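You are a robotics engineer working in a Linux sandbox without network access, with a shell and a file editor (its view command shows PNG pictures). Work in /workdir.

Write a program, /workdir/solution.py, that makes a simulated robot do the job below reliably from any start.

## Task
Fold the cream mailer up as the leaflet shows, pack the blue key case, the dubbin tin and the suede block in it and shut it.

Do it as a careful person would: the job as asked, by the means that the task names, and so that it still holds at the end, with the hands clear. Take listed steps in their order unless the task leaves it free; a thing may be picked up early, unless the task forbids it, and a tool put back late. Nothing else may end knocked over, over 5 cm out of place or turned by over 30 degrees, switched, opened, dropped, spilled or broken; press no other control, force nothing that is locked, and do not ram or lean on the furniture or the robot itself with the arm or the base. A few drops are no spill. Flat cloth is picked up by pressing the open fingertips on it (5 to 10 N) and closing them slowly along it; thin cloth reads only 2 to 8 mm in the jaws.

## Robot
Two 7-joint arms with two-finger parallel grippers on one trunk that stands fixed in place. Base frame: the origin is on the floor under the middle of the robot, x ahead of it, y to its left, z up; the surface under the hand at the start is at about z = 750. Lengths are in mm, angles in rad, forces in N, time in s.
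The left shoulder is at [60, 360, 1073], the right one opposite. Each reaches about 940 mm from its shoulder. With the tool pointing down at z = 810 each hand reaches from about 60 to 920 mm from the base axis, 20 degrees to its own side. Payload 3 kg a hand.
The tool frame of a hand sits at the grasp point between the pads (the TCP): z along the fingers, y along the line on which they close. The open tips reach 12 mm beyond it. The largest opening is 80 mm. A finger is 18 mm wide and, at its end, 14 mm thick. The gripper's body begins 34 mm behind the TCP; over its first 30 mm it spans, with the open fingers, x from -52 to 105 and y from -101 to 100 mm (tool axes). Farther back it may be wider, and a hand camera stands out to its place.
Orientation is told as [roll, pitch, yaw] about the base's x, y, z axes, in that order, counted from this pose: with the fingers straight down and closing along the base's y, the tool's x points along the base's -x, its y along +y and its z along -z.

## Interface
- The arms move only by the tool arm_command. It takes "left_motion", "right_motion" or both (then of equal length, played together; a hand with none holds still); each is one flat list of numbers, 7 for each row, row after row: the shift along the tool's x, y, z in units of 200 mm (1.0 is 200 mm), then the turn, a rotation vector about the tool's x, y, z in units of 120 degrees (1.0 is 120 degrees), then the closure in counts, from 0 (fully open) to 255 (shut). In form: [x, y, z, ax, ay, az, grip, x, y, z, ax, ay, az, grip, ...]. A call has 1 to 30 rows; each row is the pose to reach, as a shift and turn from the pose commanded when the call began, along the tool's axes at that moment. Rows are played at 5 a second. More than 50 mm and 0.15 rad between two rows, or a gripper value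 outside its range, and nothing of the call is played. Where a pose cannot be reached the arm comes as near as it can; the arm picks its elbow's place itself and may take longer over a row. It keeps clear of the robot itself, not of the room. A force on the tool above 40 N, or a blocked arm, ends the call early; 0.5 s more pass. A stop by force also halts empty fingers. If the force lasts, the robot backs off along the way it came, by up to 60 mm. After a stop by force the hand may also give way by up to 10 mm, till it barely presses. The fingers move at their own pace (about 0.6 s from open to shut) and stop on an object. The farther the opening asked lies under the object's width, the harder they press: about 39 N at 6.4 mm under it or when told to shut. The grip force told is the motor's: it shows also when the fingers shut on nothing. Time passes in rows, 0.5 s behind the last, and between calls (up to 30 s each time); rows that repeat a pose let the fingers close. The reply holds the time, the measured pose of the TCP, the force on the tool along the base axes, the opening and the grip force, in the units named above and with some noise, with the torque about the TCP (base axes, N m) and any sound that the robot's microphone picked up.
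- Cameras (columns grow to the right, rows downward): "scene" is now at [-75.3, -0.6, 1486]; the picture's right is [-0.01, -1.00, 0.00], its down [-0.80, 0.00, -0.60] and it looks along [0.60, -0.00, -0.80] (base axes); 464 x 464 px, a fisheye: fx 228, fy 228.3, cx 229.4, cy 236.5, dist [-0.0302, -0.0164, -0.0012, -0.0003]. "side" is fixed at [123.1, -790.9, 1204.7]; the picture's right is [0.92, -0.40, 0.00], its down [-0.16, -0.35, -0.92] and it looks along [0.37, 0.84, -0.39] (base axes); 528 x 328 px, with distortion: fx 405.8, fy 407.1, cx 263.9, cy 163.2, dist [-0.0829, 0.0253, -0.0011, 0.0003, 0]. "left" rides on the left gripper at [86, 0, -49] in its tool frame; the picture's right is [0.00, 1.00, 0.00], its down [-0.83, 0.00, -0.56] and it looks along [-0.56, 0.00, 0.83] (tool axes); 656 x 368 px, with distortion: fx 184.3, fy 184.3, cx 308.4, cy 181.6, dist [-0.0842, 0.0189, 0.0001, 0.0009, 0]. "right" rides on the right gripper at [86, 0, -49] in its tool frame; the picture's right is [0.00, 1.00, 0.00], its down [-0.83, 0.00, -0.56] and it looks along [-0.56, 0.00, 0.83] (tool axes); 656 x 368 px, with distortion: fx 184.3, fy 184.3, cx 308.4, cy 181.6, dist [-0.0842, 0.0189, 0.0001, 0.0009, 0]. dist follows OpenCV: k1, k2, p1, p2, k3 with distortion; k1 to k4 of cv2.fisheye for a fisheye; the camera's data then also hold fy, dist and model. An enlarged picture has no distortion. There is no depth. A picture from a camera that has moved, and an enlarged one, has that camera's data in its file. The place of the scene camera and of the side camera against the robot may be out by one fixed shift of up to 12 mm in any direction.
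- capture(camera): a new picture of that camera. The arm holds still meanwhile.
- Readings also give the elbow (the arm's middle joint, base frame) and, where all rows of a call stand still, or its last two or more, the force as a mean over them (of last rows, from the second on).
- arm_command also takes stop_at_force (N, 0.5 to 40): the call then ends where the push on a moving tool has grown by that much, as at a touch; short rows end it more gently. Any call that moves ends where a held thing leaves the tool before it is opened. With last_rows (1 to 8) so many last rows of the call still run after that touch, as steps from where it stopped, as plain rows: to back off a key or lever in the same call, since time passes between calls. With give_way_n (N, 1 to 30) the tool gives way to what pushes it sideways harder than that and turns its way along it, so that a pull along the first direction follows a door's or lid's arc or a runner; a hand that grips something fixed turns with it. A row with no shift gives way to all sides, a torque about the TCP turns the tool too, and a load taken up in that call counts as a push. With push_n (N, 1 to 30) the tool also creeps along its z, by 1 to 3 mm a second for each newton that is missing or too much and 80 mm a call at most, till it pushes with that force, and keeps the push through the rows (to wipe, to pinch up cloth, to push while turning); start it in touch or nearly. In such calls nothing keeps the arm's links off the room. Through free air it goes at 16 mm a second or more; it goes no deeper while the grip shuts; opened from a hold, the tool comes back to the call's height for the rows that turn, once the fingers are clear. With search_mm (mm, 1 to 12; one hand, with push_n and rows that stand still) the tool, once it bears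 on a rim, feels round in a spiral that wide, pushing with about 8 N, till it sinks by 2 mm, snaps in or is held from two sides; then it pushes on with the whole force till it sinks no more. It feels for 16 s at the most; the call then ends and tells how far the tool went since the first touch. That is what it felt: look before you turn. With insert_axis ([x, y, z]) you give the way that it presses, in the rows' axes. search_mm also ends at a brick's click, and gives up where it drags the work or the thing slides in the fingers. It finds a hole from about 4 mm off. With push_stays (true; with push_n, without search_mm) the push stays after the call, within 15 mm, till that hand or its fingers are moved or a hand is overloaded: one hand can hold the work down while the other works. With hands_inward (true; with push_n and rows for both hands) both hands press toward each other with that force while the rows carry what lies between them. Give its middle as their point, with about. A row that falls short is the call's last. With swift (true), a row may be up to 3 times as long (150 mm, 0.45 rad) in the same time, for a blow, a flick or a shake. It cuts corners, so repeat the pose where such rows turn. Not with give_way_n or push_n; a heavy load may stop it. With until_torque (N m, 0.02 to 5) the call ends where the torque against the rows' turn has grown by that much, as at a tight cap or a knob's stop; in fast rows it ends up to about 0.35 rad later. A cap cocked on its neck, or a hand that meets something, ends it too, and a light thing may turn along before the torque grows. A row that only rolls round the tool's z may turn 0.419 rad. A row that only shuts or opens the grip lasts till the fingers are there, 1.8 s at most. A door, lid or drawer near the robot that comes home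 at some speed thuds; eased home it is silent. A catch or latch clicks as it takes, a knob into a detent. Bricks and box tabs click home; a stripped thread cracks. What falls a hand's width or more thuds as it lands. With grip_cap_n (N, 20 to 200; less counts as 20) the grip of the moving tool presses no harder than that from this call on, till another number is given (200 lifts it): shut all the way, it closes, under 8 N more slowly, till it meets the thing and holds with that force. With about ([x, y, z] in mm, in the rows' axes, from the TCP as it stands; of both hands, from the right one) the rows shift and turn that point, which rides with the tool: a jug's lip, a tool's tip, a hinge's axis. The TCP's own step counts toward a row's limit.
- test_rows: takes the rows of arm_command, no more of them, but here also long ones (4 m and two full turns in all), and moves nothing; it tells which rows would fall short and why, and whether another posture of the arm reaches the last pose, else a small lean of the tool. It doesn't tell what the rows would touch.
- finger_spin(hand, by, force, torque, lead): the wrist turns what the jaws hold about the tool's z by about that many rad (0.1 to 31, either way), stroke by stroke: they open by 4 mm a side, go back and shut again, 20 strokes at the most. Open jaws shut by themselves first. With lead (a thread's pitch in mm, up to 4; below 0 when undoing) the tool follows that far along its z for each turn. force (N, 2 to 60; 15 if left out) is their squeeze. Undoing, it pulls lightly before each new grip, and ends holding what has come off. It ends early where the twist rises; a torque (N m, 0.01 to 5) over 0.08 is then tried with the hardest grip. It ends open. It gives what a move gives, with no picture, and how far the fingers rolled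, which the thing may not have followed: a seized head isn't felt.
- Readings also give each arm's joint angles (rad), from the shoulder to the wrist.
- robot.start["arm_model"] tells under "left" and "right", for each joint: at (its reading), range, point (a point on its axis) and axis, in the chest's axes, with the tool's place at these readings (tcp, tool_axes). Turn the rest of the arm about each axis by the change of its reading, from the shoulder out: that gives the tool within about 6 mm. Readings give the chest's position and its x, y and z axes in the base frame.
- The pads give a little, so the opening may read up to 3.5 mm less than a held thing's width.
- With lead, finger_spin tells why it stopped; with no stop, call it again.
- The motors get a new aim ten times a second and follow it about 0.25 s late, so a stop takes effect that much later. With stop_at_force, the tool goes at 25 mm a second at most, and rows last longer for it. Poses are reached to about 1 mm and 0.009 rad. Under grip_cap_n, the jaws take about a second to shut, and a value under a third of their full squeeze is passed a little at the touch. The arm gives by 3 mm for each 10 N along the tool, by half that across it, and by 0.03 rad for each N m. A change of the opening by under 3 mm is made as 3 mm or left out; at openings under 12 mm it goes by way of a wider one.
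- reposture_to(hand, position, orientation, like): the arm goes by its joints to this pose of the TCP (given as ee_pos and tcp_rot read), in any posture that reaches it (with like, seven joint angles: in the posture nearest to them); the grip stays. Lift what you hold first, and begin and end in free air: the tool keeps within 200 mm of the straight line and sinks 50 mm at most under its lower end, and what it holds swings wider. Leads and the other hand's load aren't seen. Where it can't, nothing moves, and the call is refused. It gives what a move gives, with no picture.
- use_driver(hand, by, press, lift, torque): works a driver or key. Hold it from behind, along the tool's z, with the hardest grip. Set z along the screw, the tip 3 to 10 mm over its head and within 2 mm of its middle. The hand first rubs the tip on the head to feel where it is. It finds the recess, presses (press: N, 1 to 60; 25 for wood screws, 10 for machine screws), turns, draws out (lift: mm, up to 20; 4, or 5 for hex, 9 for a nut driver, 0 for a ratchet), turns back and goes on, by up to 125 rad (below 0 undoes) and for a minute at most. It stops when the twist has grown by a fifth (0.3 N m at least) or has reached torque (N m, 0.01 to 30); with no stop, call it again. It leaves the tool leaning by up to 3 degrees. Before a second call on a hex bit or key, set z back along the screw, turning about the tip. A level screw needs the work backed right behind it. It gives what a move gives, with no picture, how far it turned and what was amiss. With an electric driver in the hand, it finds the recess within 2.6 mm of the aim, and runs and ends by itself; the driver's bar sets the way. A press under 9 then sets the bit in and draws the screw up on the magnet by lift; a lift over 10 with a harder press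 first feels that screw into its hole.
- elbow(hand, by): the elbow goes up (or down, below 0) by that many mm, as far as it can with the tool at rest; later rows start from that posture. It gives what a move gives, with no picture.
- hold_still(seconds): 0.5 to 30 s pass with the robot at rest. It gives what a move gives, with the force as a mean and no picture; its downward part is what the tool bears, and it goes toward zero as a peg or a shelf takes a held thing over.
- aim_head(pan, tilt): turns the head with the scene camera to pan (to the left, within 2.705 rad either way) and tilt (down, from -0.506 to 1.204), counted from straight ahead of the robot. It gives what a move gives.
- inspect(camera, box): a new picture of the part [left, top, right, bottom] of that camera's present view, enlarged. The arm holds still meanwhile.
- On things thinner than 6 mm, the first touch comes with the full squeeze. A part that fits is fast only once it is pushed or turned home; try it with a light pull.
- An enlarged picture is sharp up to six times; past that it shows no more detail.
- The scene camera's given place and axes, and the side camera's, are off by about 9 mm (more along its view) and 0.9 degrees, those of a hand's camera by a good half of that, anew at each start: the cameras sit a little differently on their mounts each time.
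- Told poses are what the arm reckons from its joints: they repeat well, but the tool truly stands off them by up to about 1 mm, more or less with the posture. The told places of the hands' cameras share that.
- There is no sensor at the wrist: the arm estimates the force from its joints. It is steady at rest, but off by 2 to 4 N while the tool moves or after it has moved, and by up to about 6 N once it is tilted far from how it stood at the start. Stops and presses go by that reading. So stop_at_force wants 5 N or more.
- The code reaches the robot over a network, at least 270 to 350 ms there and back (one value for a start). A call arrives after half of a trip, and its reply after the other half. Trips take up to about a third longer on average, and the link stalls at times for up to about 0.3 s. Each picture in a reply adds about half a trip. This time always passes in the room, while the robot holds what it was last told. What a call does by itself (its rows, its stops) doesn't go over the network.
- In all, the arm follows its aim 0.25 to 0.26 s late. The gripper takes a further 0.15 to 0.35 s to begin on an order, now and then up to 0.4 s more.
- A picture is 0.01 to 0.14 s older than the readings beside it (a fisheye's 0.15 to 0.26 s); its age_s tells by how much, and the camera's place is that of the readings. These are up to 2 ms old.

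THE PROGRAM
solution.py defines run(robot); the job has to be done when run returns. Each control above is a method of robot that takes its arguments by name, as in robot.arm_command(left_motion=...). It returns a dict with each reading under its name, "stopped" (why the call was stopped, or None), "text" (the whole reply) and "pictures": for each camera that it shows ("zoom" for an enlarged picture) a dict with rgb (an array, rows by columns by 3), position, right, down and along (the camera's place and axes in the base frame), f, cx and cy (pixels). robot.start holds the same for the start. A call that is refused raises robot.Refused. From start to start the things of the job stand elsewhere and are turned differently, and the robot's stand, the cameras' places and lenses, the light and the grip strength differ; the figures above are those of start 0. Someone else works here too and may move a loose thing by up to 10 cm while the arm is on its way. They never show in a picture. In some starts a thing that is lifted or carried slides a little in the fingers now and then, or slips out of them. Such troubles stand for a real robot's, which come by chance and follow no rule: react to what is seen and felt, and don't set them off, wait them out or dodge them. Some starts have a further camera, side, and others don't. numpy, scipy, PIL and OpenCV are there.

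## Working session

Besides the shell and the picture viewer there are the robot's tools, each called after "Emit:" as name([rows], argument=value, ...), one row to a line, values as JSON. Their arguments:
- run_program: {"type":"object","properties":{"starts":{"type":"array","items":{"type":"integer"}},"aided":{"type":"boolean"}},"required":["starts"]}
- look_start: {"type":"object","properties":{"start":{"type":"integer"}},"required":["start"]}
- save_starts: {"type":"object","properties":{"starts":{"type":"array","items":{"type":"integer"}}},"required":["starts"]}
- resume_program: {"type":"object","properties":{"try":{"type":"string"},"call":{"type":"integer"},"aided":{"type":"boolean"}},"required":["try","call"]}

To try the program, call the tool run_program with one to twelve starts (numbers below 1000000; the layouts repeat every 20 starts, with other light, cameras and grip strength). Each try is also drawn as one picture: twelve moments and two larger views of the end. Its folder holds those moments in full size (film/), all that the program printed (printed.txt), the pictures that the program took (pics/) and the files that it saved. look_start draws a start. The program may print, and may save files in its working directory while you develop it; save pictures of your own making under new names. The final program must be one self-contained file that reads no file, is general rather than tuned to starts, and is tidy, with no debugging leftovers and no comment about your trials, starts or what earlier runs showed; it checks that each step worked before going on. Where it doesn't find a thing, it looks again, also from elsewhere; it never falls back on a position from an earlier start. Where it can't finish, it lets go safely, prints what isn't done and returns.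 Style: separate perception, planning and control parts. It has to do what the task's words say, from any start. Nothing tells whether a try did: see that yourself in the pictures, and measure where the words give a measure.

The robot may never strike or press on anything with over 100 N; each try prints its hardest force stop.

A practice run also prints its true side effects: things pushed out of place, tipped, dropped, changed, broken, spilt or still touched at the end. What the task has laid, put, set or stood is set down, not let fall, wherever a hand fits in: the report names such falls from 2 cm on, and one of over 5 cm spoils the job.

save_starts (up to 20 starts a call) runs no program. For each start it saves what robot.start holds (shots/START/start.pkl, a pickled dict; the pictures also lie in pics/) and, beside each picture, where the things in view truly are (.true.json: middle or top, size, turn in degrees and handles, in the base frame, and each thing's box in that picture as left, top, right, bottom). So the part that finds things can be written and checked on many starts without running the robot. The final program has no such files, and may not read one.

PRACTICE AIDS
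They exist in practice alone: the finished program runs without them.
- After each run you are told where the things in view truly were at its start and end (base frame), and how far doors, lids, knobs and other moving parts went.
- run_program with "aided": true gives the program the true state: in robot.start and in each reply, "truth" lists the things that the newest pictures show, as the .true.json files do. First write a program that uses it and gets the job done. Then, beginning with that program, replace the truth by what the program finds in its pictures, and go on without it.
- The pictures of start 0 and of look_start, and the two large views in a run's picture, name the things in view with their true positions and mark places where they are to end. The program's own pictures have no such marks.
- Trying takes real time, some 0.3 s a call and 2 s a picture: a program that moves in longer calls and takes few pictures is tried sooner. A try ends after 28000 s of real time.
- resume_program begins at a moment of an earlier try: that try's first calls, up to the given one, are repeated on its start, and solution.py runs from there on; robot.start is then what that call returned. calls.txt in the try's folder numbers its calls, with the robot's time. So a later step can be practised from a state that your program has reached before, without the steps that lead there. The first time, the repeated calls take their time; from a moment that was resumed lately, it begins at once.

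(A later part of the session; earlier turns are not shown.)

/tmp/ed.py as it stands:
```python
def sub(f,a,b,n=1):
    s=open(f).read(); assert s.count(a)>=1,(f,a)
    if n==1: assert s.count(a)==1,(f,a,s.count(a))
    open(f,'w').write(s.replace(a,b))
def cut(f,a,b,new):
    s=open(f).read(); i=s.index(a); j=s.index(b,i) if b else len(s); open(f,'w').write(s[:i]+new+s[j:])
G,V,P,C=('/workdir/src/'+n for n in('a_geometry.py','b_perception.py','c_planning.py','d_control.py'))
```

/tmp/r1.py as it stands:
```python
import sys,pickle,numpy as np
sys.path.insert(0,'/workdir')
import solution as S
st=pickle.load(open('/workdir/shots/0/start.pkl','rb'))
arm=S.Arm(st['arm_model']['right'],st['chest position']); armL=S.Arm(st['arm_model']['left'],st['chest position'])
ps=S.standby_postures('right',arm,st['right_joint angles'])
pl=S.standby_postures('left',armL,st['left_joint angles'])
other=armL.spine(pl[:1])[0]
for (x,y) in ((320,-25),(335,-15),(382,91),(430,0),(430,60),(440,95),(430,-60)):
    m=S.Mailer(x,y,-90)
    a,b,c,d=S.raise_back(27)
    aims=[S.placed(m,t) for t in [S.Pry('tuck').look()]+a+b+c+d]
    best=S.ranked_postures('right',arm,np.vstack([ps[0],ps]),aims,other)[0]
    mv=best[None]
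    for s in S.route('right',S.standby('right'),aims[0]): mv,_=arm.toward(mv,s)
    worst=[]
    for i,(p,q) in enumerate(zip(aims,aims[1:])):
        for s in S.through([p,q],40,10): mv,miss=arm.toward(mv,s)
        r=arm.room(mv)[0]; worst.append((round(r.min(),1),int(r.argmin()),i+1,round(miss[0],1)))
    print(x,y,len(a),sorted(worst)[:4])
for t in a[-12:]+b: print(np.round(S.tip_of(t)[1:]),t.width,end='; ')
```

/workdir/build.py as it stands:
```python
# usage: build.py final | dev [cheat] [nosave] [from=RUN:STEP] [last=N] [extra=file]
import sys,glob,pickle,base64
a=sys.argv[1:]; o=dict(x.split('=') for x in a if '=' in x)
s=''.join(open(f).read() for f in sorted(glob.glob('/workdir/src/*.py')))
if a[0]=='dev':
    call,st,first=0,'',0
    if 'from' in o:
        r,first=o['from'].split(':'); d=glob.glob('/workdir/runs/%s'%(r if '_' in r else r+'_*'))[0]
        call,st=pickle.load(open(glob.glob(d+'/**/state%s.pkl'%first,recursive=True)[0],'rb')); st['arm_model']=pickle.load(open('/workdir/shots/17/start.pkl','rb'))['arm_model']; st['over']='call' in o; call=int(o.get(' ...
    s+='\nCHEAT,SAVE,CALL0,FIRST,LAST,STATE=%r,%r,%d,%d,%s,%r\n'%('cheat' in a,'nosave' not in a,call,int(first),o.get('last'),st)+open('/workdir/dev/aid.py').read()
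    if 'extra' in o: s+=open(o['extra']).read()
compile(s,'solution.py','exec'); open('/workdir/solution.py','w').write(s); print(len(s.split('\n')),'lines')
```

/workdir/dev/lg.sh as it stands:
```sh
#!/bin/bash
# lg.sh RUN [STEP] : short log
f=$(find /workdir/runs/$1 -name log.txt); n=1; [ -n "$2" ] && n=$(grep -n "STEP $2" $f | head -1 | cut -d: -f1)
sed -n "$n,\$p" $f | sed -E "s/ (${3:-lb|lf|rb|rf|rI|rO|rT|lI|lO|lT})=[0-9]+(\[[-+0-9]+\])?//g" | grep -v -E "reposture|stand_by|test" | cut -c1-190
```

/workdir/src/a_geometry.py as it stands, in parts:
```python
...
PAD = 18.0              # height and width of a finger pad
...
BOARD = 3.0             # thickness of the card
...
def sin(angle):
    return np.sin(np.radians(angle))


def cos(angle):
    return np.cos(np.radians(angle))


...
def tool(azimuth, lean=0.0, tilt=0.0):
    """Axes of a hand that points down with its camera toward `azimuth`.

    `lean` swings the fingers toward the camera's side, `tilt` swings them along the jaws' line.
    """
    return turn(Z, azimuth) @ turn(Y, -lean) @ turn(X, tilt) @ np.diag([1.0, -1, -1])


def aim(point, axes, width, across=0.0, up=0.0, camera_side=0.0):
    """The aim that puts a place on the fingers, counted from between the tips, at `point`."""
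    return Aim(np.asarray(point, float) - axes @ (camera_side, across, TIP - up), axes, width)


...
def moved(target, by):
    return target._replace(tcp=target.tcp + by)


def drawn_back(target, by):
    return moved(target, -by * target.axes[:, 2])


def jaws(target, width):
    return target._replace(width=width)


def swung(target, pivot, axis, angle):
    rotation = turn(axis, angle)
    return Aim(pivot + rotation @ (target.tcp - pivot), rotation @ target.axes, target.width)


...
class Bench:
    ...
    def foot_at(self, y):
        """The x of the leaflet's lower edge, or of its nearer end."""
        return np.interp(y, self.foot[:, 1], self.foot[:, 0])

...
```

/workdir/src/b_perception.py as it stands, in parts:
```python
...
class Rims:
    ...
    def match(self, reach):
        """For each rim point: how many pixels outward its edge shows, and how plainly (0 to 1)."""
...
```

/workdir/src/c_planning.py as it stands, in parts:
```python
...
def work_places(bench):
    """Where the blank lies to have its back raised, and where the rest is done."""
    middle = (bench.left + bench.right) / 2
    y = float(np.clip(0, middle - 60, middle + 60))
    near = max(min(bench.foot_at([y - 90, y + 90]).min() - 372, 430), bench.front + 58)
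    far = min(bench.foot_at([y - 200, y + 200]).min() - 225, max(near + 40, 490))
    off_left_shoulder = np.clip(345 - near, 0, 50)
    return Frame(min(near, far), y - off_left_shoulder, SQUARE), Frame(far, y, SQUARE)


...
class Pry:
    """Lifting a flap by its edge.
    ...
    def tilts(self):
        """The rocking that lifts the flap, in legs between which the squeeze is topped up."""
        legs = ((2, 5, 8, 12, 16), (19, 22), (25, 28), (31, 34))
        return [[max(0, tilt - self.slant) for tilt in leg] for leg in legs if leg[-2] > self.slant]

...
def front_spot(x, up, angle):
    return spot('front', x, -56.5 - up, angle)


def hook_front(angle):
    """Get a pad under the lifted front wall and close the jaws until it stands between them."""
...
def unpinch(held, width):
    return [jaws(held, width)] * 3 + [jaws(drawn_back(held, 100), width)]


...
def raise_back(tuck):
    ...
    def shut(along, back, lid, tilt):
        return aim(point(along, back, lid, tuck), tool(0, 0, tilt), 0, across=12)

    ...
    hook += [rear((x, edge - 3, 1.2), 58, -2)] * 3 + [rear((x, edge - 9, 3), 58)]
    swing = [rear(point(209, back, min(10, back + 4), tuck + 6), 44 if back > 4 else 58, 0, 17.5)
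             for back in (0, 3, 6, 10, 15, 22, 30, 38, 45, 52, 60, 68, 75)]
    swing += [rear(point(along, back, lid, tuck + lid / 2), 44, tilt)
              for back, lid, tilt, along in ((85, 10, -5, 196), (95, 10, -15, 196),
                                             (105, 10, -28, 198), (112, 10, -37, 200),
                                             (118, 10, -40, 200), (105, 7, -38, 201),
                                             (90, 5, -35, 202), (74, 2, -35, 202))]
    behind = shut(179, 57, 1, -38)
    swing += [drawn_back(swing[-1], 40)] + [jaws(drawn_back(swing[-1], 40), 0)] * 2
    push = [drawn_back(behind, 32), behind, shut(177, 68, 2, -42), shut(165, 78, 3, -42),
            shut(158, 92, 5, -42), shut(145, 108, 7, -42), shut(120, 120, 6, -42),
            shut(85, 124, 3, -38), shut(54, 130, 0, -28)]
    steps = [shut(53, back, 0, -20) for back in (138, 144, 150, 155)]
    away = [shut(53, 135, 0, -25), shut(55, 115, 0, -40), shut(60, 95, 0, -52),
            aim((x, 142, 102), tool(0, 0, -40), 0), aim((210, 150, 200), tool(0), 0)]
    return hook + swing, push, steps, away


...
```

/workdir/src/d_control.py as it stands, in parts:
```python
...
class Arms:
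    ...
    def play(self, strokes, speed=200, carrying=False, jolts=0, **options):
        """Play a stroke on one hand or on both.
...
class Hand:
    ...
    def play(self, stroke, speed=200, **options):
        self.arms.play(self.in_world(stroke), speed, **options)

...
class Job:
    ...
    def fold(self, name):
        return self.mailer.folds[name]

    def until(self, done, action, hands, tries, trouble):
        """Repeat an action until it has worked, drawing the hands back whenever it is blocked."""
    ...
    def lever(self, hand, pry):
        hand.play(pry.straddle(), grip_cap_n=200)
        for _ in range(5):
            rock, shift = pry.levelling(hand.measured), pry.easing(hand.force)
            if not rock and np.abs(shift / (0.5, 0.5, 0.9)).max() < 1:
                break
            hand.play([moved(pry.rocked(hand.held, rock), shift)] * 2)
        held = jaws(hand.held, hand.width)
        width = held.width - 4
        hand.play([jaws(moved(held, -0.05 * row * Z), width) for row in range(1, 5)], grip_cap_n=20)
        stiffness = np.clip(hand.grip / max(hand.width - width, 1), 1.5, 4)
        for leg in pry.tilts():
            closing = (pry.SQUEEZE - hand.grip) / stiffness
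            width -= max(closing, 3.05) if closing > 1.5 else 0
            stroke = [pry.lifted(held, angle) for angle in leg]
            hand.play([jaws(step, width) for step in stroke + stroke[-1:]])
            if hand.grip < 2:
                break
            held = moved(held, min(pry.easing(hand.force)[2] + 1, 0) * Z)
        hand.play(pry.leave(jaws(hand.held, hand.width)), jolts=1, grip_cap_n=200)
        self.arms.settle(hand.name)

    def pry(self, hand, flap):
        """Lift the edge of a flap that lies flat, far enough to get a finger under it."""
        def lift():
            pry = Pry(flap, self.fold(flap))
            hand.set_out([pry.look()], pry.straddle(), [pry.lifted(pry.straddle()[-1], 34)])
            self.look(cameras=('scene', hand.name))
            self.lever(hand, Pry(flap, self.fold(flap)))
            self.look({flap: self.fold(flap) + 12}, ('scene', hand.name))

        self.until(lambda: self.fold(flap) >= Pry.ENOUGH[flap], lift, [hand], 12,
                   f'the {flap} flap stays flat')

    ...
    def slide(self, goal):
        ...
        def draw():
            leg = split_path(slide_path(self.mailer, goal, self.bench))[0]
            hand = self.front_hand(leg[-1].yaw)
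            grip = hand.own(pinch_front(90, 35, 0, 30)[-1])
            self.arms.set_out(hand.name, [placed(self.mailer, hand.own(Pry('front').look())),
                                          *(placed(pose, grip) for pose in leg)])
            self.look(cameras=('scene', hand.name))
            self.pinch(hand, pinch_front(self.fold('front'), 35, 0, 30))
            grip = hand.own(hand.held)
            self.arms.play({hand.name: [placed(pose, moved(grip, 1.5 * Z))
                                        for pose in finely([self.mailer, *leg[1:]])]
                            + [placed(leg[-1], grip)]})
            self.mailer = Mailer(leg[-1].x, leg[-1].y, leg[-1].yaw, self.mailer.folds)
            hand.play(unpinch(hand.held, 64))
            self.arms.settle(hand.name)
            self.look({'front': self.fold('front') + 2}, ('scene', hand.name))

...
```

```bash
cd /workdir; cat > /tmp/e1.py <<'EOF'
exec(open('/tmp/ed.py').read())
sub(P,'''    behind = shut(179, 57, 1, -38)
''','')
sub(P,'''    push = [drawn_back(behind, 32), behind, shut(177, 68, 2, -42), shut(165, 78, 3, -42),
            shut(158, 92, 5, -42), shut(145, 108, 7, -42), shut(120, 120, 6, -42),
            shut(85, 124, 3, -38), shut(54, 130, 0, -28)]
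''','''    push = [aim((x, 170, 208), tool(0, 0, -22), 0), shut(180, 60, 1, -34), shut(177, 69, 2, -40),
            shut(165, 78, 3, -42), shut(158, 92, 5, -42), shut(145, 108, 7, -42),
            shut(120, 120, 6, -42), shut(85, 124, 3, -38), shut(54, 130, 0, -28)]
''')
sub(P,'''    near = max(min(bench.foot_at([y - 90, y + 90]).min() - 372, 430), bench.front + 58)
''','''    in_reach = min(430, 440 - y / 2)
    near = max(min(bench.foot_at([y - 90, y + 90]).min() - 372, in_reach), bench.front + 58)
''')
EOF
python3 /tmp/e1.py; python3 build.py final; python3 /tmp/r1.py | sed 's/np.float64//g' | head -7;  dev/lg.sh 057_start77 3 | sed -E 's/L\([^)]*\)\([^)]*\) w[0-9.]+ //' | grep -v "lever:18" | head -64 | cut -c1-130
```

```text
2291 lines
320 -25 33 [((25.4), 3, 51, (0.0)), ((25.9), 3, 23, (0.0)), ((26.2), 3, 22, (1.1)), ((27.1), 3, 24, (0.0))]
335 -15 33 [((28.5), 3, 51, (0.0)), ((29.1), 3, 23, (0.0)), ((29.4), 3, 22, (1.0)), ((30.3), 3, 24, (0.0))]
382 91 33 [((27.2), 7, 50, (1.1)), ((28.9), 7, 35, (0.0)), ((30.1), 7, 36, (0.0)), ((31.5), 7, 34, (0.0))]
430 0 33 [((28.1), 7, 50, (1.1)), ((30.0), 7, 35, (1.4)), ((31.0), 7, 36, (0.0)), ((32.7), 7, 34, (0.0))]
430 60 33 [((20.2), 7, 50, (0.0)), ((23.4), 7, 35, (1.6)), ((24.6), 7, 36, (0.0)), ((27.2), 7, 34, (0.0))]
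440 95 33 [((4.2), 7, 50, (0.8)), ((12.3), 7, 35, (0.2)), ((14.9), 7, 36, (0.0)), ((19.7), 7, 34, (0.0))]
430 -60 33 [((32.8), 7, 50, (1.0)), ((34.1), 7, 35, (0.0)), ((35.2), 7, 36, (0.0)), ((36.2), 7, 34, (0.0))]
== STEP 3 stand the back wall up (call 157)
#161 325s draw:1939 R(14.2 -66.9 150.4)(2 1 -0) w79.6 | (1 0 2) y-0 t0 F=59 
   look 1s s0.79 at (437.0 -0.4 -92.6) err (-0.7 0.4 0.3) F=58
#165 332s draw:1942 R(35.2 -56.3 32.1)(3 -2 3) w2.6 g39 | (1 1 1) y-0 t0 F=89 
#166 334s draw:1944 R(58.0 -161.4 32.0)(1 1 1) w2.6 g39 | (20 -106 2) y3 t0 F=89 
#167 337s draw:1948 R(35.6 -56.8 131.9)(1 1 -1) w64.2 | (0 5 2) y0 t0 F=59 
   look 1s s0.76 at (333.7 -15.5 -89.7) err (-0.5 0.1 0.2) F=58
   look 1s s0.83 at (334.0 -15.9 -89.7) err (-0.1 -0.0 0.3) F=58
#178 359s hold_flat:1960 j4:5 | (0 0 2) y-0 t0 F=59 
#179 362s hold_flat:1961 | (0 0 2) y-0 t0 F=59 
#180 363s hold_flat:1962 | (0 0 2) y-0 t0 F=59 
#183 370s crease:1985 R(35.8 -79.5 88.0)(3 -0 1) w30.4 | (0 0 2) y-0 t0 F=59 
#184 374s crease:1986 R(34.5 -8.3 43.4)(1 -4 2) w30.7 | (0 2 1) y1 t0 F=127 
#185 376s crease:1987 R(34.3 -3.1 38.9)(-0 -3 3) w30.8 | (0 2 1) y1 t0 F=135 
#186 377s crease:1987 R(34.3 -0.1 36.0)(1 -4 9) w31.0 g2 | (0 2 1) y1 t0 F=139 lf=-4 rf=-4 
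#187 378s crease:1987 R(34.2 2.3 33.4)(1 -7 13) w31.4 g4 | (0 3 1) y1 t0 F=142 lf=-11 rf=-11 
#188 381s crease:1988 R(35.4 -61.4 110.5)(0 0 0) w30.4 | (0 2 2) y1 t0 F=79 
   look 2s s0.77 at (336.3 -15.7 -89.1) err (-0.4 -0.1 -0.0) F=78
#195 394s lift:1916 R(29.3 237.0 150.4)(2 -2 1) w79.8 | (0 -0 2) y0 t0 F=79 
   look 1s s0.78 at (336.3 -15.7 -89.1) err (-0.3 0.3 -0.1) F=78
#205 412s lever:1905 R(-19.9 241.1 12.5)(5 -0 23) w66.1 | (0 -1 2) y0 t0 T=1 
#206 414s lever:1909 R(29.7 236.8 150.8)(-0 1 -0) w78.5 | (0 -2 2) y-1 t0 F=79 T=1 
   look 1s s0.79 at (334.4 -15.9 -89.6) err (-0.2 0.6 0.4) F=78
#212 425s lift:1916 R(29.7 238.0 150.0)(-1 -2 1) w78.5 | (0 -0 2) y-0 t0 F=79 T=1 
   look 1s s0.79 at (334.5 -15.6 -89.6) err (-0.5 0.6 0.4) F=78
#221 442s lever:1905 R(-19.3 242.8 12.2)(3 5 24) w68.5 g10 | (0 -1 2) y-0 t0 T=24 
#222 443s lever:1905 R(-19.2 241.0 17.0)(2 4 24) w67.2 g4 | (0 -1 2) y-0 t0 T=33 
#223 445s lever:1905 R(-19.5 238.1 21.5)(5 2 25) w64.9 g7 | (0 -1 2) y-0 t0 T=42 
#224 447s lever:1905 R(-19.3 235.5 25.3)(4 3 28) w63.8 | (0 -1 2) y-0 t0 T=20 
#225 450s lever:1909 R(30.0 236.8 150.4)(1 -1 0) w77.7 | (0 -2 2) y-0 t0 F=79 T=20 
   look 2s s0.79 at (332.5 -15.9 -90.0) err (-0.2 0.6 -0.0) F=78 T=20
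#231 461s lift:1916 R(30.0 236.3 149.3)(2 -1 0) w77.7 | (0 -0 2) y0 t0 F=79 T=20 
   look 1s s0.78 at (332.7 -15.8 -90.0) err (-0.3 0.4 -0.0) F=79 T=20
#241 478s lever:1905 R(-19.9 242.5 14.0)(3 0 25) w66.0 g8 | (0 -1 2) y-0 t0 T=33 
#242 481s lever:1905 R(-20.0 239.5 17.4)(5 -1 26) w63.5 | (0 -1 2) y-0 t0 T=20 
#243 483s lever:1909 R(30.3 237.2 150.9)(1 -2 -0) w77.7 | (0 -2 2) y-0 t0 F=79 T=20 
   look 2s s0.79 at (331.3 -15.8 -90.2) err (-0.2 0.5 -0.2) F=78 T=20
#249 495s lift:1916 R(29.6 237.4 149.5)(2 0 -0) w77.7 | (0 -0 2) y0 t0 F=79 T=20 
   look 1s s0.79 at (331.8 -15.6 -90.2) err (-0.4 0.3 -0.0) F=78 T=20
#258 511s lever:1905 R(-19.8 241.7 13.7)(5 -0 25) w65.9 g8 | (0 -1 2) y0 t0 T=34 
#259 513s lever:1905 R(-20.2 240.4 17.8)(3 4 26) w65.5 | (0 -1 2) y0 t0 T=20 
#260 516s lever:1909 R(30.4 236.7 150.3)(1 -1 -0) w77.7 | (0 -2 2) y-1 t0 F=79 T=20 
   look 2s s0.80 at (330.4 -15.8 -90.4) err (-0.3 0.4 0.6) F=78 T=20
#266 527s lift:1916 R(29.5 238.6 150.9)(2 -1 1) w77.7 | (0 -0 2) y0 t0 F=79 T=20 
   look 1s s0.79 at (330.9 -15.6 -90.4) err (-0.5 0.4 -0.4) F=78 T=20
#276 544s lever:1905 R(-19.5 242.2 13.8)(2 2 24) w66.0 g8 | (0 -1 2) y0 t0 T=34 
#277 546s lever:1905 R(-19.5 239.1 17.2)(4 -1 27) w63.1 | (0 -1 2) y-1 t0 T=20 
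#278 549s lever:1909 R(29.8 236.7 150.1)(1 1 1) w78.3 | (0 -2 2) y-1 t0 F=79 T=20 
   look 1s s0.79 at (329.6 -15.6 -90.6) err (-0.5 0.4 0.2) F=78 T=20
#284 559s lift:1916 R(30.2 235.6 148.8)(1 -1 -0) w78.3 | (0 -1 2) y-0 t0 F=79 T=20 
   look 1s s0.80 at (329.9 -15.7 -90.6) err (-0.3 0.7 0.2) F=78 T=20
#294 577s lever:1905 R(-19.5 241.5 13.4)(4 0 26) w65.8 g8 | (0 -2 2) y-0 t0 T=34 
#295 579s lever:1905 R(-19.4 239.3 17.3)(5 1 29) w64.9 | (0 -2 2) y-0 t0 T=20 
#296 582s lever:1909 R(30.1 237.0 149.8)(1 -1 1) w78.0 | (0 -3 2) y-0 t0 F=79 T=20 
   look 1s s0.80 at (328.2 -15.5 -91.0) err (-0.6 0.5 -0.1) F=78 T=21
#302 592s lift:1916 R(30.6 235.9 149.0)(2 -1 1) w78.0 | (1 -0 2) y0 t0 F=79 T=20 
   look 1s s0.80 at (328.3 -15.6 -90.9) err (-0.4 0.5 0.2) F=78 T=21
#311 608s lever:1905 R(-19.5 242.7 13.9)(5 -0 23) w65.3 g8 | (0 -0 2) y-0 t0 T=33 
#312 610s lever:1905 R(-19.3 241.5 18.0)(4 2 27) w66.0 | (0 -0 2) y-0 t0 T=20 
#313 612s lever:1909 R(30.4 237.4 149.6)(1 -1 -0) w78.3 | (0 -1 2) y-0 t0 F=79 T=20 
   look 1s s0.80 at (327.4 -15.4 -91.3) err (-0.4 0.6 0.0) F=78 T=21
#319 623s lift:1916 R(28.7 234.8 149.6)(2 -1 1) w78.3 | (1 -0 2) y0 t0 F=79 T=20 
   look 1s s0.80 at (327.7 -15.5 -91.2) err (-0.6 0.6 -0.1) F=78 T=21
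#328 639s lever:1905 R(-19.4 242.0 13.3)(4 -1 26) w66.1 g9 | (1 -1 2) y0 t0 T=33 
```

```bash
cd /workdir; cat > /tmp/pr.py <<'EOF'
import re,sys,glob
for d in sys.argv[1:]:
    f=glob.glob(f'/workdir/runs/{d}/**/log.txt',recursive=True)[0]
    out=[];cur=[];step=0;n=0
    for l in open(f):
        if 'STEP' in l: step=int(l.split()[2])
        m=re.match(r'#\d+ \d+s lever:(\d+) (.*)',l)
        if not m: continue
        key='T' if step==3 else 'F'
        hands=re.findall(r'([LR])\(([-\d. ]+)\)\(([-\d ]+)\) w([\d.]+)(?: g(\d+))?',m[2])
        h=hands[-1]
        a=re.search(r' %s=(\d+)'%key,m[2]); a=a[1] if a else '0'
        cur.append((int(m[1]),h[3],h[4] or '0',a))
        if float(h[1].split()[2])>100:
            last=cur[-1][0]
            legs=[c for c in cur[:-1] if c[0]>=last-11]
            if n<6: print(d[4:],key,' '.join(f'{w}/g{g}/{a}' for _,w,g,a in legs),'->',cur[-1][3])
            cur=[];n+=1
EOF
python3 /tmp/pr.py 057_start{60,63,68,69,70,71,72,73,75,76,78} | cut -c1-130
```

```text
start60 F 75.5/g13/0 70.3/g0/1 -> 1
start60 F 77.8/g13/1 76.1/g8/22 74.8/g3/31 72.4/g6/41 69.7/g4/50 -> 21
start60 T 70.9/g12/0 69.3/g8/22 68.0/g4/31 65.9/g6/40 62.9/g6/49 -> 21
start60 T 68.1/g13/22 66.3/g7/35 64.4/g0/22 -> 22
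start60 T 68.1/g13/23 66.4/g7/35 64.1/g9/44 62.0/g2/53 58.7/g0/27 -> 27
start63 F 74.5/g8/0 72.7/g12/20 66.9/g0/3 -> 3
start63 F 77.0/g12/3 75.2/g6/24 73.6/g10/33 71.8/g4/42 69.0/g4/51 -> 22
start63 T 71.3/g12/0 66.7/g0/2 -> 2
start63 T 70.6/g12/3 69.0/g7/25 67.2/g10/34 65.3/g4/43 62.8/g4/52 -> 23
start63 T 68.3/g12/24 66.5/g7/36 63.9/g7/45 60.5/g8/55 56.8/g4/63 -> 30
start68 F 75.7/g13/0 74.1/g8/20 72.8/g4/29 67.6/g0/9 -> 9
start68 F 77.7/g13/9 75.4/g5/30 73.3/g7/39 71.2/g0/48 -> 20
start68 T 70.7/g13/0 66.0/g0/0 -> 0
start68 T 71.0/g14/1 69.4/g8/22 68.1/g3/31 62.4/g0/11 -> 11
start68 T 70.5/g10/12 68.1/g2/33 -> 12
start68 T 69.9/g10/13 67.9/g3/32 65.5/g8/42 63.4/g0/20 -> 20
start69 F 71.6/g0/0 74.6/g8/0 67.7/g0/1 -> 1
start69 F 75.2/g12/2 73.6/g7/22 71.9/g10/31 70.3/g5/40 67.7/g8/48 -> 20
start69 T 71.0/g11/1 69.6/g7/21 68.0/g10/31 66.0/g5/40 63.4/g4/49 -> 21
start69 T 68.3/g11/23 66.3/g6/36 64.0/g7/45 61.1/g6/55 57.8/g5/63 -> 29
start70 F 75.3/g10/0 70.2/g0/2 -> 2
start70 F 75.0/g10/3 73.2/g6/23 71.7/g9/32 69.9/g4/41 67.2/g6/50 65.4/g0/21 -> 21
start70 T 70.8/g10/0 69.3/g6/22 63.3/g0/6 -> 6
start70 T 70.5/g10/8 69.0/g6/27 66.9/g8/37 64.5/g9/46 62.1/g3/55 -> 25
start71 F 75.2/g11/0 71.3/g0/0 74.6/g0/0 -> 0
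start71 F 73.9/g0/0 75.2/g0/0 75.2/g14/0 70.3/g0/0 73.9/g0/0 -> 0
start71 F 77.5/g14/0 72.6/g0/0 -> 0
start71 F 71.3/g0/0 75.6/g15/1 73.9/g8/21 72.6/g4/29 67.3/g0/9 -> 9
start71 F 77.5/g11/9 75.2/g0/30 -> 10
start71 F 74.6/g10/10 72.6/g3/29 70.6/g7/39 68.6/g0/47 -> 20
start72 F 73.7/g2/0 75.4/g9/0 73.3/g11/20 72.2/g8/29 69.3/g9/38 65.3/g6/46 64.0/g0/19 -> 19
start72 F 74.1/g9/19 72.5/g5/31 70.6/g7/40 67.8/g8/49 63.0/g5/57 -> 27
start72 T 71.2/g9/0 69.5/g5/21 63.6/g0/4 -> 4
start72 T 70.8/g9/7 67.0/g7/28 65.1/g10/37 63.0/g5/46 60.5/g6/55 -> 24
start73 F 75.4/g11/0 73.9/g7/21 72.3/g10/30 70.6/g5/38 67.8/g6/47 -> 19
start73 F 73.3/g11/18 71.8/g6/30 69.8/g9/39 68.0/g3/47 65.1/g3/56 -> 25
start73 T 71.4/g11/0 66.9/g0/0 -> 0
start73 T 70.7/g12/0 69.3/g6/22 67.7/g9/31 65.9/g5/40 59.2/g0/16 -> 16
start73 T 69.3/g10/17 67.0/g5/34 65.0/g5/43 61.8/g5/53 58.2/g4/62 -> 29
start75 F 75.0/g9/0 73.6/g6/20 67.3/g0/4 -> 4
start75 F 77.6/g9/4 75.7/g4/25 73.9/g7/34 71.3/g7/44 62.2/g0/19 -> 19
start75 F 73.9/g9/17 70.4/g8/28 68.7/g10/37 66.8/g6/45 63.8/g7/54 -> 24
start75 T 71.3/g9/0 67.1/g0/0 -> 0
start75 T 71.0/g8/1 67.3/g8/22 65.8/g10/31 64.0/g7/40 60.8/g7/49 -> 21
start75 T 68.0/g9/22 63.6/g6/33 61.6/g7/42 56.6/g3/49 53.9/g6/58 -> 27
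start76 F 75.1/g9/0 73.6/g6/20 72.2/g8/29 68.8/g7/38 66.2/g9/47 -> 19
start78 F 73.8/g12/0 69.8/g0/0 73.4/g0/0 -> 0
start78 F 77.4/g16/0 75.6/g10/21 72.2/g0/7 -> 7
start78 F 75.2/g13/7 73.4/g4/28 71.3/g8/37 69.5/g0/46 -> 19
start78 F 73.4/g15/18 71.6/g7/31 75.8/g0/19 73.3/g16/19 71.5/g8/31 68.8/g0/19 -> 19
start78 F 74.0/g17/18 72.2/g9/31 72.2/g0/19 -> 19
start78 F 73.4/g13/18 71.8/g6/30 69.1/g10/40 68.2/g0/20 -> 20
```

```bash
cd /workdir; dev/lg.sh 057_start76 2 | grep -v "lever:" | head -30 | cut -c1-140; sed -n '/^def hook_front/,/^def raise_back/p' src/c_planning.py; for s in 60 63 68 69 70 71 72 73 75 77 78; do dev/lg.sh 057_start$s 2 | grep -E "hook:19" | head -4 | sed -E 's/.*w([0-9.]+).*\|.* F=([0-9]+).*/w\1 F\2/' | tr '\n' ' '; echo; done
```

```text
== STEP 2 stand the front wall up (call 46)
#49 88s lift:1916 R(15.5 -66.3 148.4)(-1 -1 2) w79.7 | (-0 -1 1) y-0 t0  
   look 1s s0.90 at (417.6 24.2 -64.9) err (0.1 0.6 -0.2) 
   look 2s s0.88 at (420.4 25.2 -65.1) err (-0.1 -0.0 -0.2) F=20
#68 122s hook:1973 R(14.4 -66.6 149.4)(0 -0 1) w78.1 | (0 -0 2) y0 t0 F=19 
#69 129s hook:1974 R(-36.5 -55.7 29.2)(2 -9 30) w16.6 g22 | (-1 33 1) y0 t0 F=47 
#70 130s hook:1975 R(-36.9 -50.8 34.8)(-3 -1 12) w16.0 g17 | (-2 34 1) y0 t0 F=57 !! stopped in row 6 (right hand): the force on the tool pa
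#71 132s back_off:1626 R(-36.1 -51.7 36.6)(1 1 0) w40.9 | (-2 38 2) y0 t0 F=26 
#72 134s back_off:1626 R(-36.2 -41.3 176.2)(-1 2 1) w40.9 | (-2 38 2) y0 t0 F=26 
   look 8s s0.75 at (455.8 42.4 -65.3) err (0.8 1.2 -0.2) F=25 rW=2
   look 9s s0.75 at (455.7 42.5 -65.3) err (0.6 1.2 -0.2) F=25 rW=3
#83 164s hook:1973 R(14.6 -65.7 149.1)(1 1 2) w79.9 | (-1 -1 2) y0 t0 F=26 
#84 170s hook:1974 R(-34.4 -57.1 17.3)(-1 -1 2) w19.4 g21 | (-1 17 4) y-1 t3 B=2 F=43 
#85 176s hook:1975 R(-34.5 -63.3 75.1)(-1 0 2) w40.1 | (-2 1 37) y0 t8 F=40 
#86 178s hook:1976 R(15.2 -67.1 151.0)(-3 0 1) w79.9 | (11 -1 2) y2 t0 F=39 
   look 2s s0.77 at (459.2 32.2 -63.1) err (0.4 0.2 -0.1) F=39 rW=3
#93 191s hook:1973 R(14.1 -67.0 150.2)(-0 2 1) w79.9 | (0 -0 2) y0 t0 F=39 
#94 197s hook:1974 R(-34.9 -56.5 17.5)(1 -1 4) w6.7 g8 | (-0 6 1) y0 t0 F=76 
#95 203s hook:1975 R(-34.6 -63.4 74.8)(-2 -1 2) w39.8 | (-2 11 2) y-1 t0 F=52 
#96 204s hook:1976 R(15.9 -67.1 150.4)(-1 -1 0) w79.7 | (-2 11 2) y-1 t0 F=52 
   look 1s s0.80 at (468.1 38.9 -63.8) err (0.1 0.5 -0.0) F=52 rW=3
== STEP 3 stand the back wall up (call 99)
#103 217s draw:1939 R(14.0 -66.1 150.3)(0 2 -1) w79.7 | (-0 -0 2) y-0 t0 F=52 
   look 1s s0.79 at (468.1 38.7 -63.8) err (0.3 0.4 -0.0) F=52 rW=3
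#107 223s draw:1942 R(34.7 -55.1 35.5)(-0 1 9) w2.7 g22 | (-3 2 1) y-0 t0 F=89 
#108 227s draw:1944 R(-10.0 -199.3 35.3)(-1 -1 10) w2.7 g22 | (-18 -132 1) y-26 t0 F=88 
#109 230s draw:1948 R(35.7 -56.5 131.8)(-1 -0 -0) w63.7 | (-2 13 2) y0 t0 F=53 
   look 1s s0.72 at (353.4 -3.0 -89.8) err (-0.2 0.2 -0.1) F=52 rW=3
#116 243s draw:1939 R(14.3 -65.7 149.8)(0 1 3) w79.7 | (-0 -0 2) y-0 t0 F=53 
   look 1s s0.73 at (353.2 -2.6 -89.8) err (-0.6 0.0 -0.1) F=52 rW=3
def hook_front(angle):
    """Get a pad under the lifted front wall and close the jaws until it stands between them."""
    x, edge = -35, front_spot(0, 60.3, angle)[1]

    def under(y, z, width):
        return aim((x, y, z), tool(0), width, across=width / 2)

    def holding(fold, up=46, width=None):
        natural = (PAD + BOARD * cos(fold)) * cos(fold) / sin(fold) + BOARD * sin(fold)
        target = aim(front_spot(x, up, fold), tool(0), natural, across=natural / 2, up=PAD)
        return target if width is None else jaws(target, width)

    return ([under(edge - 6, z, 62) for z in (60, 10, 10, 4.5)] + [under(edge + 8, 4.5, 48)] * 4
            + [holding(fold) for fold in (35, 35, 45, 45, 45, 58, 58, 75, 75, 75)]
            + [holding(90, width=0)] * 4 + [holding(90, up, 0) for up in (39, 33, 33)])


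def bend_front(held):
    """Bend the pinched front wall inward and let it go where it will stay."""
    pivot = np.array([0, -56.5, BOARD / 2])
    stroke = [swung(held, pivot, X, 90 - fold) for fold in (100, 110, 120, 122, 122, 90, 80, 64)]
    return stroke + [jaws(stroke[-1], 40)] * 2 + [jaws(moved(stroke[-1], 60 * Z), 40)]


def pinch_front(angle, x, lean, up):
    """Take the standing front wall between the jaws."""
    def at(fold, along, width):
        middle = (front_spot(x, along, fold) + 1.5 * np.array([0, sin(fold), cos(fold)]))
        return aim(middle, tool(0, lean), width)

    first = at(angle, up + 12, 54)
    above = [drawn_back(first, by) for by in (85, 15)]
    return above + [first, at((angle + 90) / 2, up, 54)] + [at(90, up, 0)] * 5


def unpinch(held, width):
    return [jaws(held, width)] * 3 + [jaws(drawn_back(held, 100), width)]


def crease_front(angle):
    """Push the front wall far inward: the way in, the last steps and the way out."""
    def at(fold, above=0):
        return aim(front_spot(35, 52, fold) + above * Z, tool(0, 0, np.clip(97 - fold, 0, 33)),
                   30, across=15)

    folds = [angle - 8] + list(np.linspace(angle, 130, 9))
    return ([at(angle - 8, 40)], [at(fold) for fold in folds],
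            [at(fold) for fold in (138, 144, 150, 155)],
            [at(130), at(110), at(97)] + [aim((35, -62, z), tool(0), 30) for z in (60, 110)])


def raise_back(tuck):
w77.6 F21 w2.8 F88 w39.7 F58 w79.7 F58 
w77.5 F22 w2.8 F88 w39.8 F59 w79.8 F59 
w78.3 F20 w17.4 F46 w12.2 F62 w80.1 F30 
w78.2 F20 w19.1 F36 w16.2 F50 w79.9 F23 
w78.0 F21 w19.8 F42 w39.9 F37 w79.8 F36 
w78.5 F20 w17.8 F44 w12.5 F57 w79.9 F25 
w78.3 F27 w2.7 F88 w39.9 F59 w79.8 F58 
w77.4 F19 w49.3 F18 w78.1 F25 w2.9 F88 
w78.5 F24 w19.7 F43 w39.8 F51 w79.7 F50 
w78.3 F25 w2.8 F89 w39.6 F59 w79.6 F59 
w77.6 F21 w2.7 F89 w39.6 F59 w79.6 F59 
```

```bash
cd /workdir; for s in 60 68 70 72 75 76 77; do echo "-- $s: $(dev/lg.sh 057_start$s 3 | grep -E 'draw:1942' | head -1 | grep -oE 'w2[.0-9]+ g[0-9]+')  pick: $(dev/lg.sh 057_start$s 1 | grep -E 'pick_up' | grep -oE 'w[.0-9]+ g[0-9]+' | head -2 | tr '\n' ' ')"; dev/lg.sh 057_start$s 2 | grep -E "hook:197[45]" | head -6 | cut -c1-110; done; grep -n "^PAD\|^TIP\|^BOARD" src/*.py
```

```text
-- 60: w2.7 g33  pick: w46.1 g33 w49.3 g33 
#74 134s hook:1974 L(35.1 -56.3 18.6)(-3 -0 8) w2.8 g19 | (-0 1 1) y0 t0 F=88 
#75 140s hook:1975 L(34.7 -62.9 74.4)(-0 0 -1) w39.7 | (0 5 2) y0 t0 F=58 
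-- 68: w2.6 g32  pick: w46.3 g32 w27.0 g33 
#84 152s hook:1974 L(36.5 -57.1 28.2)(-1 -12 26) w17.4 g22 | (-0 31 1) y1 t0 F=46 
#85 154s hook:1975 L(37.5 -52.2 37.6)(-0 -4 12) w12.2 g24 | (2 28 1) y0 t0 F=62 !! stopped in row 5 (left hand
#100 196s hook:1974 L(34.8 -56.8 18.2)(1 -3 3) w2.9 g20 | (1 0 1) y1 t0 F=89 
#101 202s hook:1975 L(34.6 -63.5 75.1)(1 -2 -2) w39.8 | (-0 3 11) y1 t3 B=1 F=59 
-- 70: w2.7 g24  pick: w0.0 g19 w46.5 g25 
#112 222s hook:1974 L(34.5 -55.4 16.8)(1 -0 1) w19.8 g19 | (-1 19 4) y1 t3 B=2 F=42 
#113 227s hook:1975 L(34.2 -61.8 74.9)(0 0 -2) w39.9 | (2 9 35) y1 t8 F=37 
#122 248s hook:1974 L(35.0 -56.0 19.1)(-0 -3 8) w2.7 g20 | (-0 0 1) y1 t0 F=89 
#123 254s hook:1975 L(35.0 -63.2 75.0)(0 1 -1) w39.9 | (1 4 2) y-0 t0 F=58 
-- 72: w2.7 g23  pick: w27.5 g23 w49.6 g23 
#95 176s hook:1974 L(34.8 -55.3 18.6)(-2 -2 8) w2.7 g23 | (1 2 1) y0 t0 F=88 
#96 182s hook:1975 L(33.9 -62.4 74.6)(1 -1 -3) w39.9 | (0 4 11) y0 t4 B=1 F=59 
-- 75: w2.7 g22  pick: w46.6 g23 w49.6 g23 
#94 177s hook:1974 R(-34.6 -55.8 16.8)(-1 -1 2) w19.7 g17 | (-1 19 4) y1 t3 B=2 F=43 
#95 182s hook:1975 R(-34.4 -63.0 75.3)(1 0 0) w39.8 | (0 14 2) y-0 t0 F=51 
#103 202s hook:1974 R(-34.4 -55.4 22.2)(3 -2 13) w2.7 g23 | (0 2 1) y0 t0 F=89 
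#104 208s hook:1975 R(-35.0 -63.1 74.9)(-0 2 -0) w39.8 | (0 7 2) y-1 t0 F=58 
-- 76: w2.7 g22  pick: w46.4 g22 w27.7 g22 
#69 129s hook:1974 R(-36.5 -55.7 29.2)(2 -9 30) w16.6 g22 | (-1 33 1) y0 t0 F=47 
#70 130s hook:1975 R(-36.9 -50.8 34.8)(-3 -1 12) w16.0 g17 | (-2 34 1) y0 t0 F=57 !! stopped in row 6 (right h
#84 170s hook:1974 R(-34.4 -57.1 17.3)(-1 -1 2) w19.4 g21 | (-1 17 4) y-1 t3 B=2 F=43 
#85 176s hook:1975 R(-34.5 -63.3 75.1)(-1 0 2) w40.1 | (-2 1 37) y0 t8 F=40 
#94 197s hook:1974 R(-34.9 -56.5 17.5)(1 -1 4) w6.7 g8 | (-0 6 1) y0 t0 F=76 
#95 203s hook:1975 R(-34.6 -63.4 74.8)(-2 -1 2) w39.8 | (-2 11 2) y-1 t0 F=52 
-- 77: w2.6 g39  pick: w46.1 g39 w26.7 g39 
#152 304s hook:1974 R(-34.9 -55.1 18.3)(4 -1 6) w2.8 g20 | (-1 2 1) y-0 t0 F=89 
#153 310s hook:1975 R(-34.7 -61.9 75.1)(2 1 -0) w39.6 | (-1 7 2) y-1 t0 F=59 
src/a_geometry.py:23:TIP = 12.0              # the fingertips reach this far beyond the tool point
src/a_geometry.py:24:PAD = 18.0              # height and width of a finger pad
src/a_geometry.py:27:BOARD = 3.0             # thickness of the card
```

```bash
cd /workdir; sed -n '/^Grasp = /,/^class Pry/p' src/c_planning.py; grep -n "^THING_" src/*.py
```

```text
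Grasp = namedtuple('Grasp', 'open span merit')


def choose_grasp(hand, name, thing, obstacles, to_pack):
    """The grasp with the most room. To be packed, a thing is held upright and across its width."""
    length, width = THING_SIZE[name]
    options = []
    for heading in range(0, 360, 30 if length == width else 90):
        azimuth, span = thing.yaw + heading, length if heading % 180 else width
        if abs(wrap(azimuth - CAMERA_SWEEP[hand])) > 125 or span > (width if to_pack else 65):
            continue
        for lean in (0,) if to_pack else (0, -20, 20, -35, 35):
            target = aim(thing.to_world((0, 0, 4.5 + 9 * abs(sin(lean)))), tool(azimuth, lean),
                         min(80, span + 24))
            room = min(clearance(drawn_back(target, by), obstacles) for by in (0, 30, 65, 100))
            merit = (min(room, 15) - overreach(hand, target) / 3 - abs(lean) / 10
                     - abs(wrap(azimuth - 180)) / 60 - (span - width) / 8)
            options.append(Grasp(target, span, merit))
    return max(options, key=lambda grasp: grasp.merit)


def parking_room(name, xy, swept, work, bench, others):
    """How far places on the table are from everything that a waiting thing must keep off."""
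    radius = np.hypot(*THING_SIZE[name]) / 2 - 4
    x, y = xy.T
    room = [KDTree(swept[:, :2]).query(xy)[0] - radius - 15,
            np.abs(y - work.y) - CLEAR_OF_BOX,
            x - bench.front - radius - 10,
            np.minimum(y - bench.right, bench.left - y) - THING_SIZE[name][1] / 2 - 15]
    room += [np.hypot(x - other.x, y - other.y) - radius - 55 for other in others]
    return np.min(room, axis=0)


def parking_aim(hand, name, grasp, swept, work, bench, others):
    """Where to put a held thing down: the nearest place out of the way that is easy to fetch from."""
    edge = bench.left if hand == 'left' else bench.right
    xy = np.array([(x, y) for x in np.arange(bench.front, work.x + 300, 10)
                   for y in np.linspace(work.y, edge, 45)])
    room = parking_room(name, xy, swept, work, bench, others)
    leaflet, tip, lean = bench.leaflet_points(), tip_of(grasp.open), lean_of(grasp.open)
    azimuths = [180, CAMERA_SWEEP[hand]]
    fetched = azimuths if grasp.span == THING_SIZE[name][1] else azimuths[::-1]
    cost = np.hypot(*(xy - tip[:2]).T) + 50 * np.maximum(0, 12 - room)
    for x, y in xy[np.argsort(cost)]:
        for azimuth, later in zip(azimuths, fetched):
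            goal = aim((x, y, tip[2] + 0.5), tool(azimuth, lean), 0)
            fetch = aim((x, y, tip[2]), tool(later), 80)
            if not overreach(hand, goal) + overreach(hand, fetch) and min(
                    clearance(target, leaflet) for target in (goal, drawn_back(goal, 100), fetch)) > 30:
                return goal


# =================================================================================================
# Planning: strokes
#
# A stroke is a list of aims in the mailer's frame, written for the right hand. The left hand
# plays its mirror image.
# =================================================================================================

def press_flat():
    """Hold the blank down by the flat side wall."""
    axes = tool(0, -12)
    return [aim((211, 0, z), axes, 70, camera_side=8) for z in (70, 9, 9, 6, 4.5, 3, 1.5, 0, -1.5)]


def over_floor(mailer):
    """The space that a hand needs to work over the middle of the mailer."""
    return mailer.to_world([(x, y, z) for x in (-40, 40) for y in (-120, -40, 40)
                            for z in (220, 320, 420)])


def lift_off(held):
    return [moved(held, 10 * Z), moved(held, 120 * Z)]


class Pry:
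src/a_geometry.py:28:THING_HEIGHT = 17.0
src/a_geometry.py:35:THING_SIZE = {'blue key case': (95, 50), 'dubbin tin': (48, 48), 'suede block': (62, 30)}
```

```bash
cd /workdir; cat > /tmp/e1.py <<'EOF'
exec(open('/tmp/ed.py').read())
cut(P,'def hook_front(angle):','def pinch_front','''def hook_front(angle):
    """Get a pad under the lifted front wall and close the jaws until it stands between them.

    The hand tilts toward the wall meanwhile, as the jaws would jam on card that lies far aslant.
    """
    x, edge = -35, front_spot(0, 60.3, angle)[1]

    def under(y, z, width):
        return aim((x, y, z), tool(0, 0, 3), width, across=width / 2)

    def holding(fold, tilt, up=46):
        slant = fold + tilt
        width = (PAD + BOARD * cos(slant)) * cos(slant) / sin(slant) + BOARD * sin(slant)
        return aim(front_spot(x, up, fold), tool(0, 0, tilt), width, across=width / 2, up=PAD)

    raising = [(28, 8)] * 2 + [(30, 16)] * 2 + [(36, 19)] * 3
    pinching = [(45, 22)] * 2 + [(56, 23)] * 2 + [(67, 23)] * 3 + [(78, 12), (90, 0)]
    return ([under(edge - 6, z, 62) for z in (60, 10, 10, 4, 2)] + [under(edge + 8, 2, 48)] * 4
            + [holding(*step) for step in raising]
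            + [jaws(holding(*step), 0) for step in pinching + [(90, 0, up) for up in (39, 33, 33)]])


def bend_front(held):
    """Bend the pinched front wall inward and let it go near where it will stay."""
    pivot = np.array([0, -56.5, BOARD / 2])
    stroke = [swung(held, pivot, X, 90 - fold) for fold in (100, 110, 120, 122, 122, 90, 80, 68)]
    return stroke + [jaws(stroke[-1], 40)] * 2 + [jaws(moved(stroke[-1], 60 * Z), 40)]


''')
sub(P,'''def unpinch(held, width):
    return [jaws(held, width)] * 3 + [jaws(drawn_back(held, 100), width)]
''','''def unpinch(held, width, rest=90):
    """Let the front wall go, giving way as it springs back so that it does not shove the blank."""
    opened = jaws(moved(held, -max(0, 33 * cos(rest) - 9) * Y), width)
    return [opened] * 3 + [drawn_back(opened, 100)]
''')
sub(C,"hand.play(unpinch(hand.held, 64))","hand.play(unpinch(hand.held, 64, self.fold('front')))")
sub(C,'''        for leg in pry.tilts():
            closing = (pry.SQUEEZE - hand.grip) / stiffness
            width -= max(closing, 3.05) if closing > 1.5 else 0
''','''        for number, leg in enumerate(pry.tilts()):
            closing = (pry.SQUEEZE - hand.grip) / stiffness
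            width -= max(closing, 3.05) if closing > (0.5 if number else 1.5) else 0
''')
sub(C,'''        self.until(lambda: self.fold(flap) >= Pry.ENOUGH[flap], lift, [hand], 12,
''','''        demands = iter(Pry.ENOUGH[flap] - np.linspace(0, 3, 13))
        self.until(lambda: self.fold(flap) >= next(demands), lift, [hand], 12,
''')
EOF
python3 /tmp/e1.py; cat build.py | head -50; python3 build.py dev nosave from=057_start76:2 last=3
```

```text
# usage: build.py final | dev [cheat] [nosave] [from=RUN:STEP] [last=N] [extra=file]
import sys,glob,pickle,base64
a=sys.argv[1:]; o=dict(x.split('=') for x in a if '=' in x)
s=''.join(open(f).read() for f in sorted(glob.glob('/workdir/src/*.py')))
if a[0]=='dev':
    call,st,first=0,'',0
    if 'from' in o:
        r,first=o['from'].split(':'); d=glob.glob('/workdir/runs/%s'%(r if '_' in r else r+'_*'))[0]
        call,st=pickle.load(open(glob.glob(d+'/**/state%s.pkl'%first,recursive=True)[0],'rb')); st['arm_model']=pickle.load(open('/workdir/shots/17/start.pkl','rb'))['arm_model']; st['over']='call' in o; call=int(o.get('call',call)); st=base64.b64encode(pickle.dumps(st)).decode(); print('resume',d.split('/')[-1],'call',call)
    s+='\nCHEAT,SAVE,CALL0,FIRST,LAST,STATE=%r,%r,%d,%d,%s,%r\n'%('cheat' in a,'nosave' not in a,call,int(first),o.get('last'),st)+open('/workdir/dev/aid.py').read()
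    if 'extra' in o: s+=open(o['extra']).read()
compile(s,'solution.py','exec'); open('/workdir/solution.py','w').write(s); print(len(s.split('\n')),'lines')
resume 057_start76 call 46
2421 lines
```

Emit:
resume_program(try="057_start76", call=46, aided=true)

```text
start 76: the program ran to its end; ended at 141 s after 30 calls; force stops 0; side effects: none; picture: runs/058_start76/film.png
truly, at the start (base frame, mm): cream mailer middle [417.0, 24.0, 751.0], turned -65.0 degrees; blue key case middle [768.0, 326.0, 758.0], turned -165.0 degrees; cream mailer inside top [421.0, 26.0, 753.0], turned -65.0 degrees; dubbin tin middle [486.0, -256.0, 758.0], turned -19.0 degrees; suede block middle [556.0, -249.0, 758.0], turned 77.0 degrees; cream mailer tuck flap middle [647.0, 133.0, 751.0], turned to -0.0 degrees (shut 90.0, open 0.0); cream mailer left lid wing middle [529.0, 192.0, 751.0], turned to 0.0 degrees (shut 90.0, open 0.0); cream mailer lid middle [573.0, 98.0, 751.0], turned to -0.0 degrees (shut 90.0, open 0.0); cream mailer right inner wall middle [499.0, -149.0, 751.0], turned to 0.0 degrees (shut 90.0, open 0.0); cream mailer right wall top middle [484.0, -119.0, 751.0], turned to 0.0 degrees (shut 90.0, open 0.0); leaflet middle [784.0, -25.0, 895.0], turned -94.0 degrees; cream mailer left back ear middle [445.0, 165.0, 751.0], turned to 0.0 degrees (shut 90.0, open 0.0); cream mailer right outer wall middle [470.0, -88.0, 751.0], turned to -0.0 degrees (shut 90.0, open 0.0); cream mailer back wall middle [496.0, 61.0, 751.0], turned to -0.0 degrees (shut 90.0, open 0.0); cream mailer right lid wing middle [618.0, 4.0, 751.0], turned to 0.0 degrees (shut 90.0, open 0.0); cream mailer right back ear middle [544.0, -43.0, 751.0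], turned to 0.0 degrees (shut 90.0, open 0.0)
truly, at the end (base frame, mm): cream mailer middle [427.0, 27.0, 752.0], turned -66.0 degrees; blue key case middle [768.0, 326.0, 758.0], turned -165.0 degrees; cream mailer inside top [431.0, 29.0, 753.0], turned -66.0 degrees; dubbin tin middle [456.0, -279.0, 758.0], turned 7.0 degrees; suede block middle [558.0, -278.0, 758.0], turned 1.0 degrees; cream mailer front wall middle [361.0, -2.0, 777.0], turned to 59.0 degrees (shut 90.0, open 0.0); cream mailer right front ear middle [408.0, -107.0, 777.0], turned to 0.0 degrees (shut 90.0, open 0.0); cream mailer left front ear middle [315.0, 103.0, 777.0], turned to 0.0 degrees (shut 90.0, open 0.0); cream mailer right outer wall middle [477.0, -86.0, 752.0], turned to 0.0 degrees (shut 90.0, open 0.0); cream mailer left outer wall middle [377.0, 141.0, 752.0], turned to 0.0 degrees (shut 90.0, open 0.0); cream mailer right wall top middle [491.0, -117.0, 752.0], turned to -0.0 degrees (shut 90.0, open 0.0); cream mailer back wall middle [507.0, 63.0, 751.0], turned to 0.0 degrees (shut 90.0, open 0.0); cream mailer right back ear middle [552.0, -43.0, 752.0], turned to 0.1 degrees (shut 90.0, open 0.0); cream mailer left wall top middle [363.0, 172.0, 752.0], turned to -0.0 degrees (shut 90.0, open 0.0); cream mailer right inner wall middle [505.0, -147.0, 752.0], turned to -0.0 degrees (shut 90.0, open 0.0); cream mailer left back ear middle [459.0, 167.0, 752.0], turned to 0.3 degrees (shut 90.0, open 0.0)
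truly, parts that move: cream mailer tuck flap turns from 90 (shut) to 0 (open) degrees: -0 at the start, -0 to -0 on the way, -0 at the end; cream mailer left lid wing turns from 90 (shut) to 0 (open) degrees: 0 at the start, 0 to 0 on the way, 0 at the end; cream mailer lid turns from 90 (shut) to 0 (open) degrees: -0 at the start, -0 to -0 on the way, -0 at the end; cream mailer right inner wall turns from 90 (shut) to 0 (open) degrees: 0 at the start, 0 to 0 on the way, -0 at the end; cream mailer right wall top turns from 90 (shut) to 0 (open) degrees: 0 at the start, 0 to 0 on the way, -0 at the end; cream mailer left back ear turns from 90 (shut) to 0 (open) degrees: 0 at the start, 0 to 0.3 on the way, 0.3 at the end; cream mailer right outer wall turns from 90 (shut) to 0 (open) degrees: -0 at the start, -0 to 0.1 on the way, 0 at the end; cream mailer back wall turns from 90 (shut) to 0 (open) degrees: -0 at the start, -0 to 1 on the way, 0 at the end
OK 140 s, real 134 s
```

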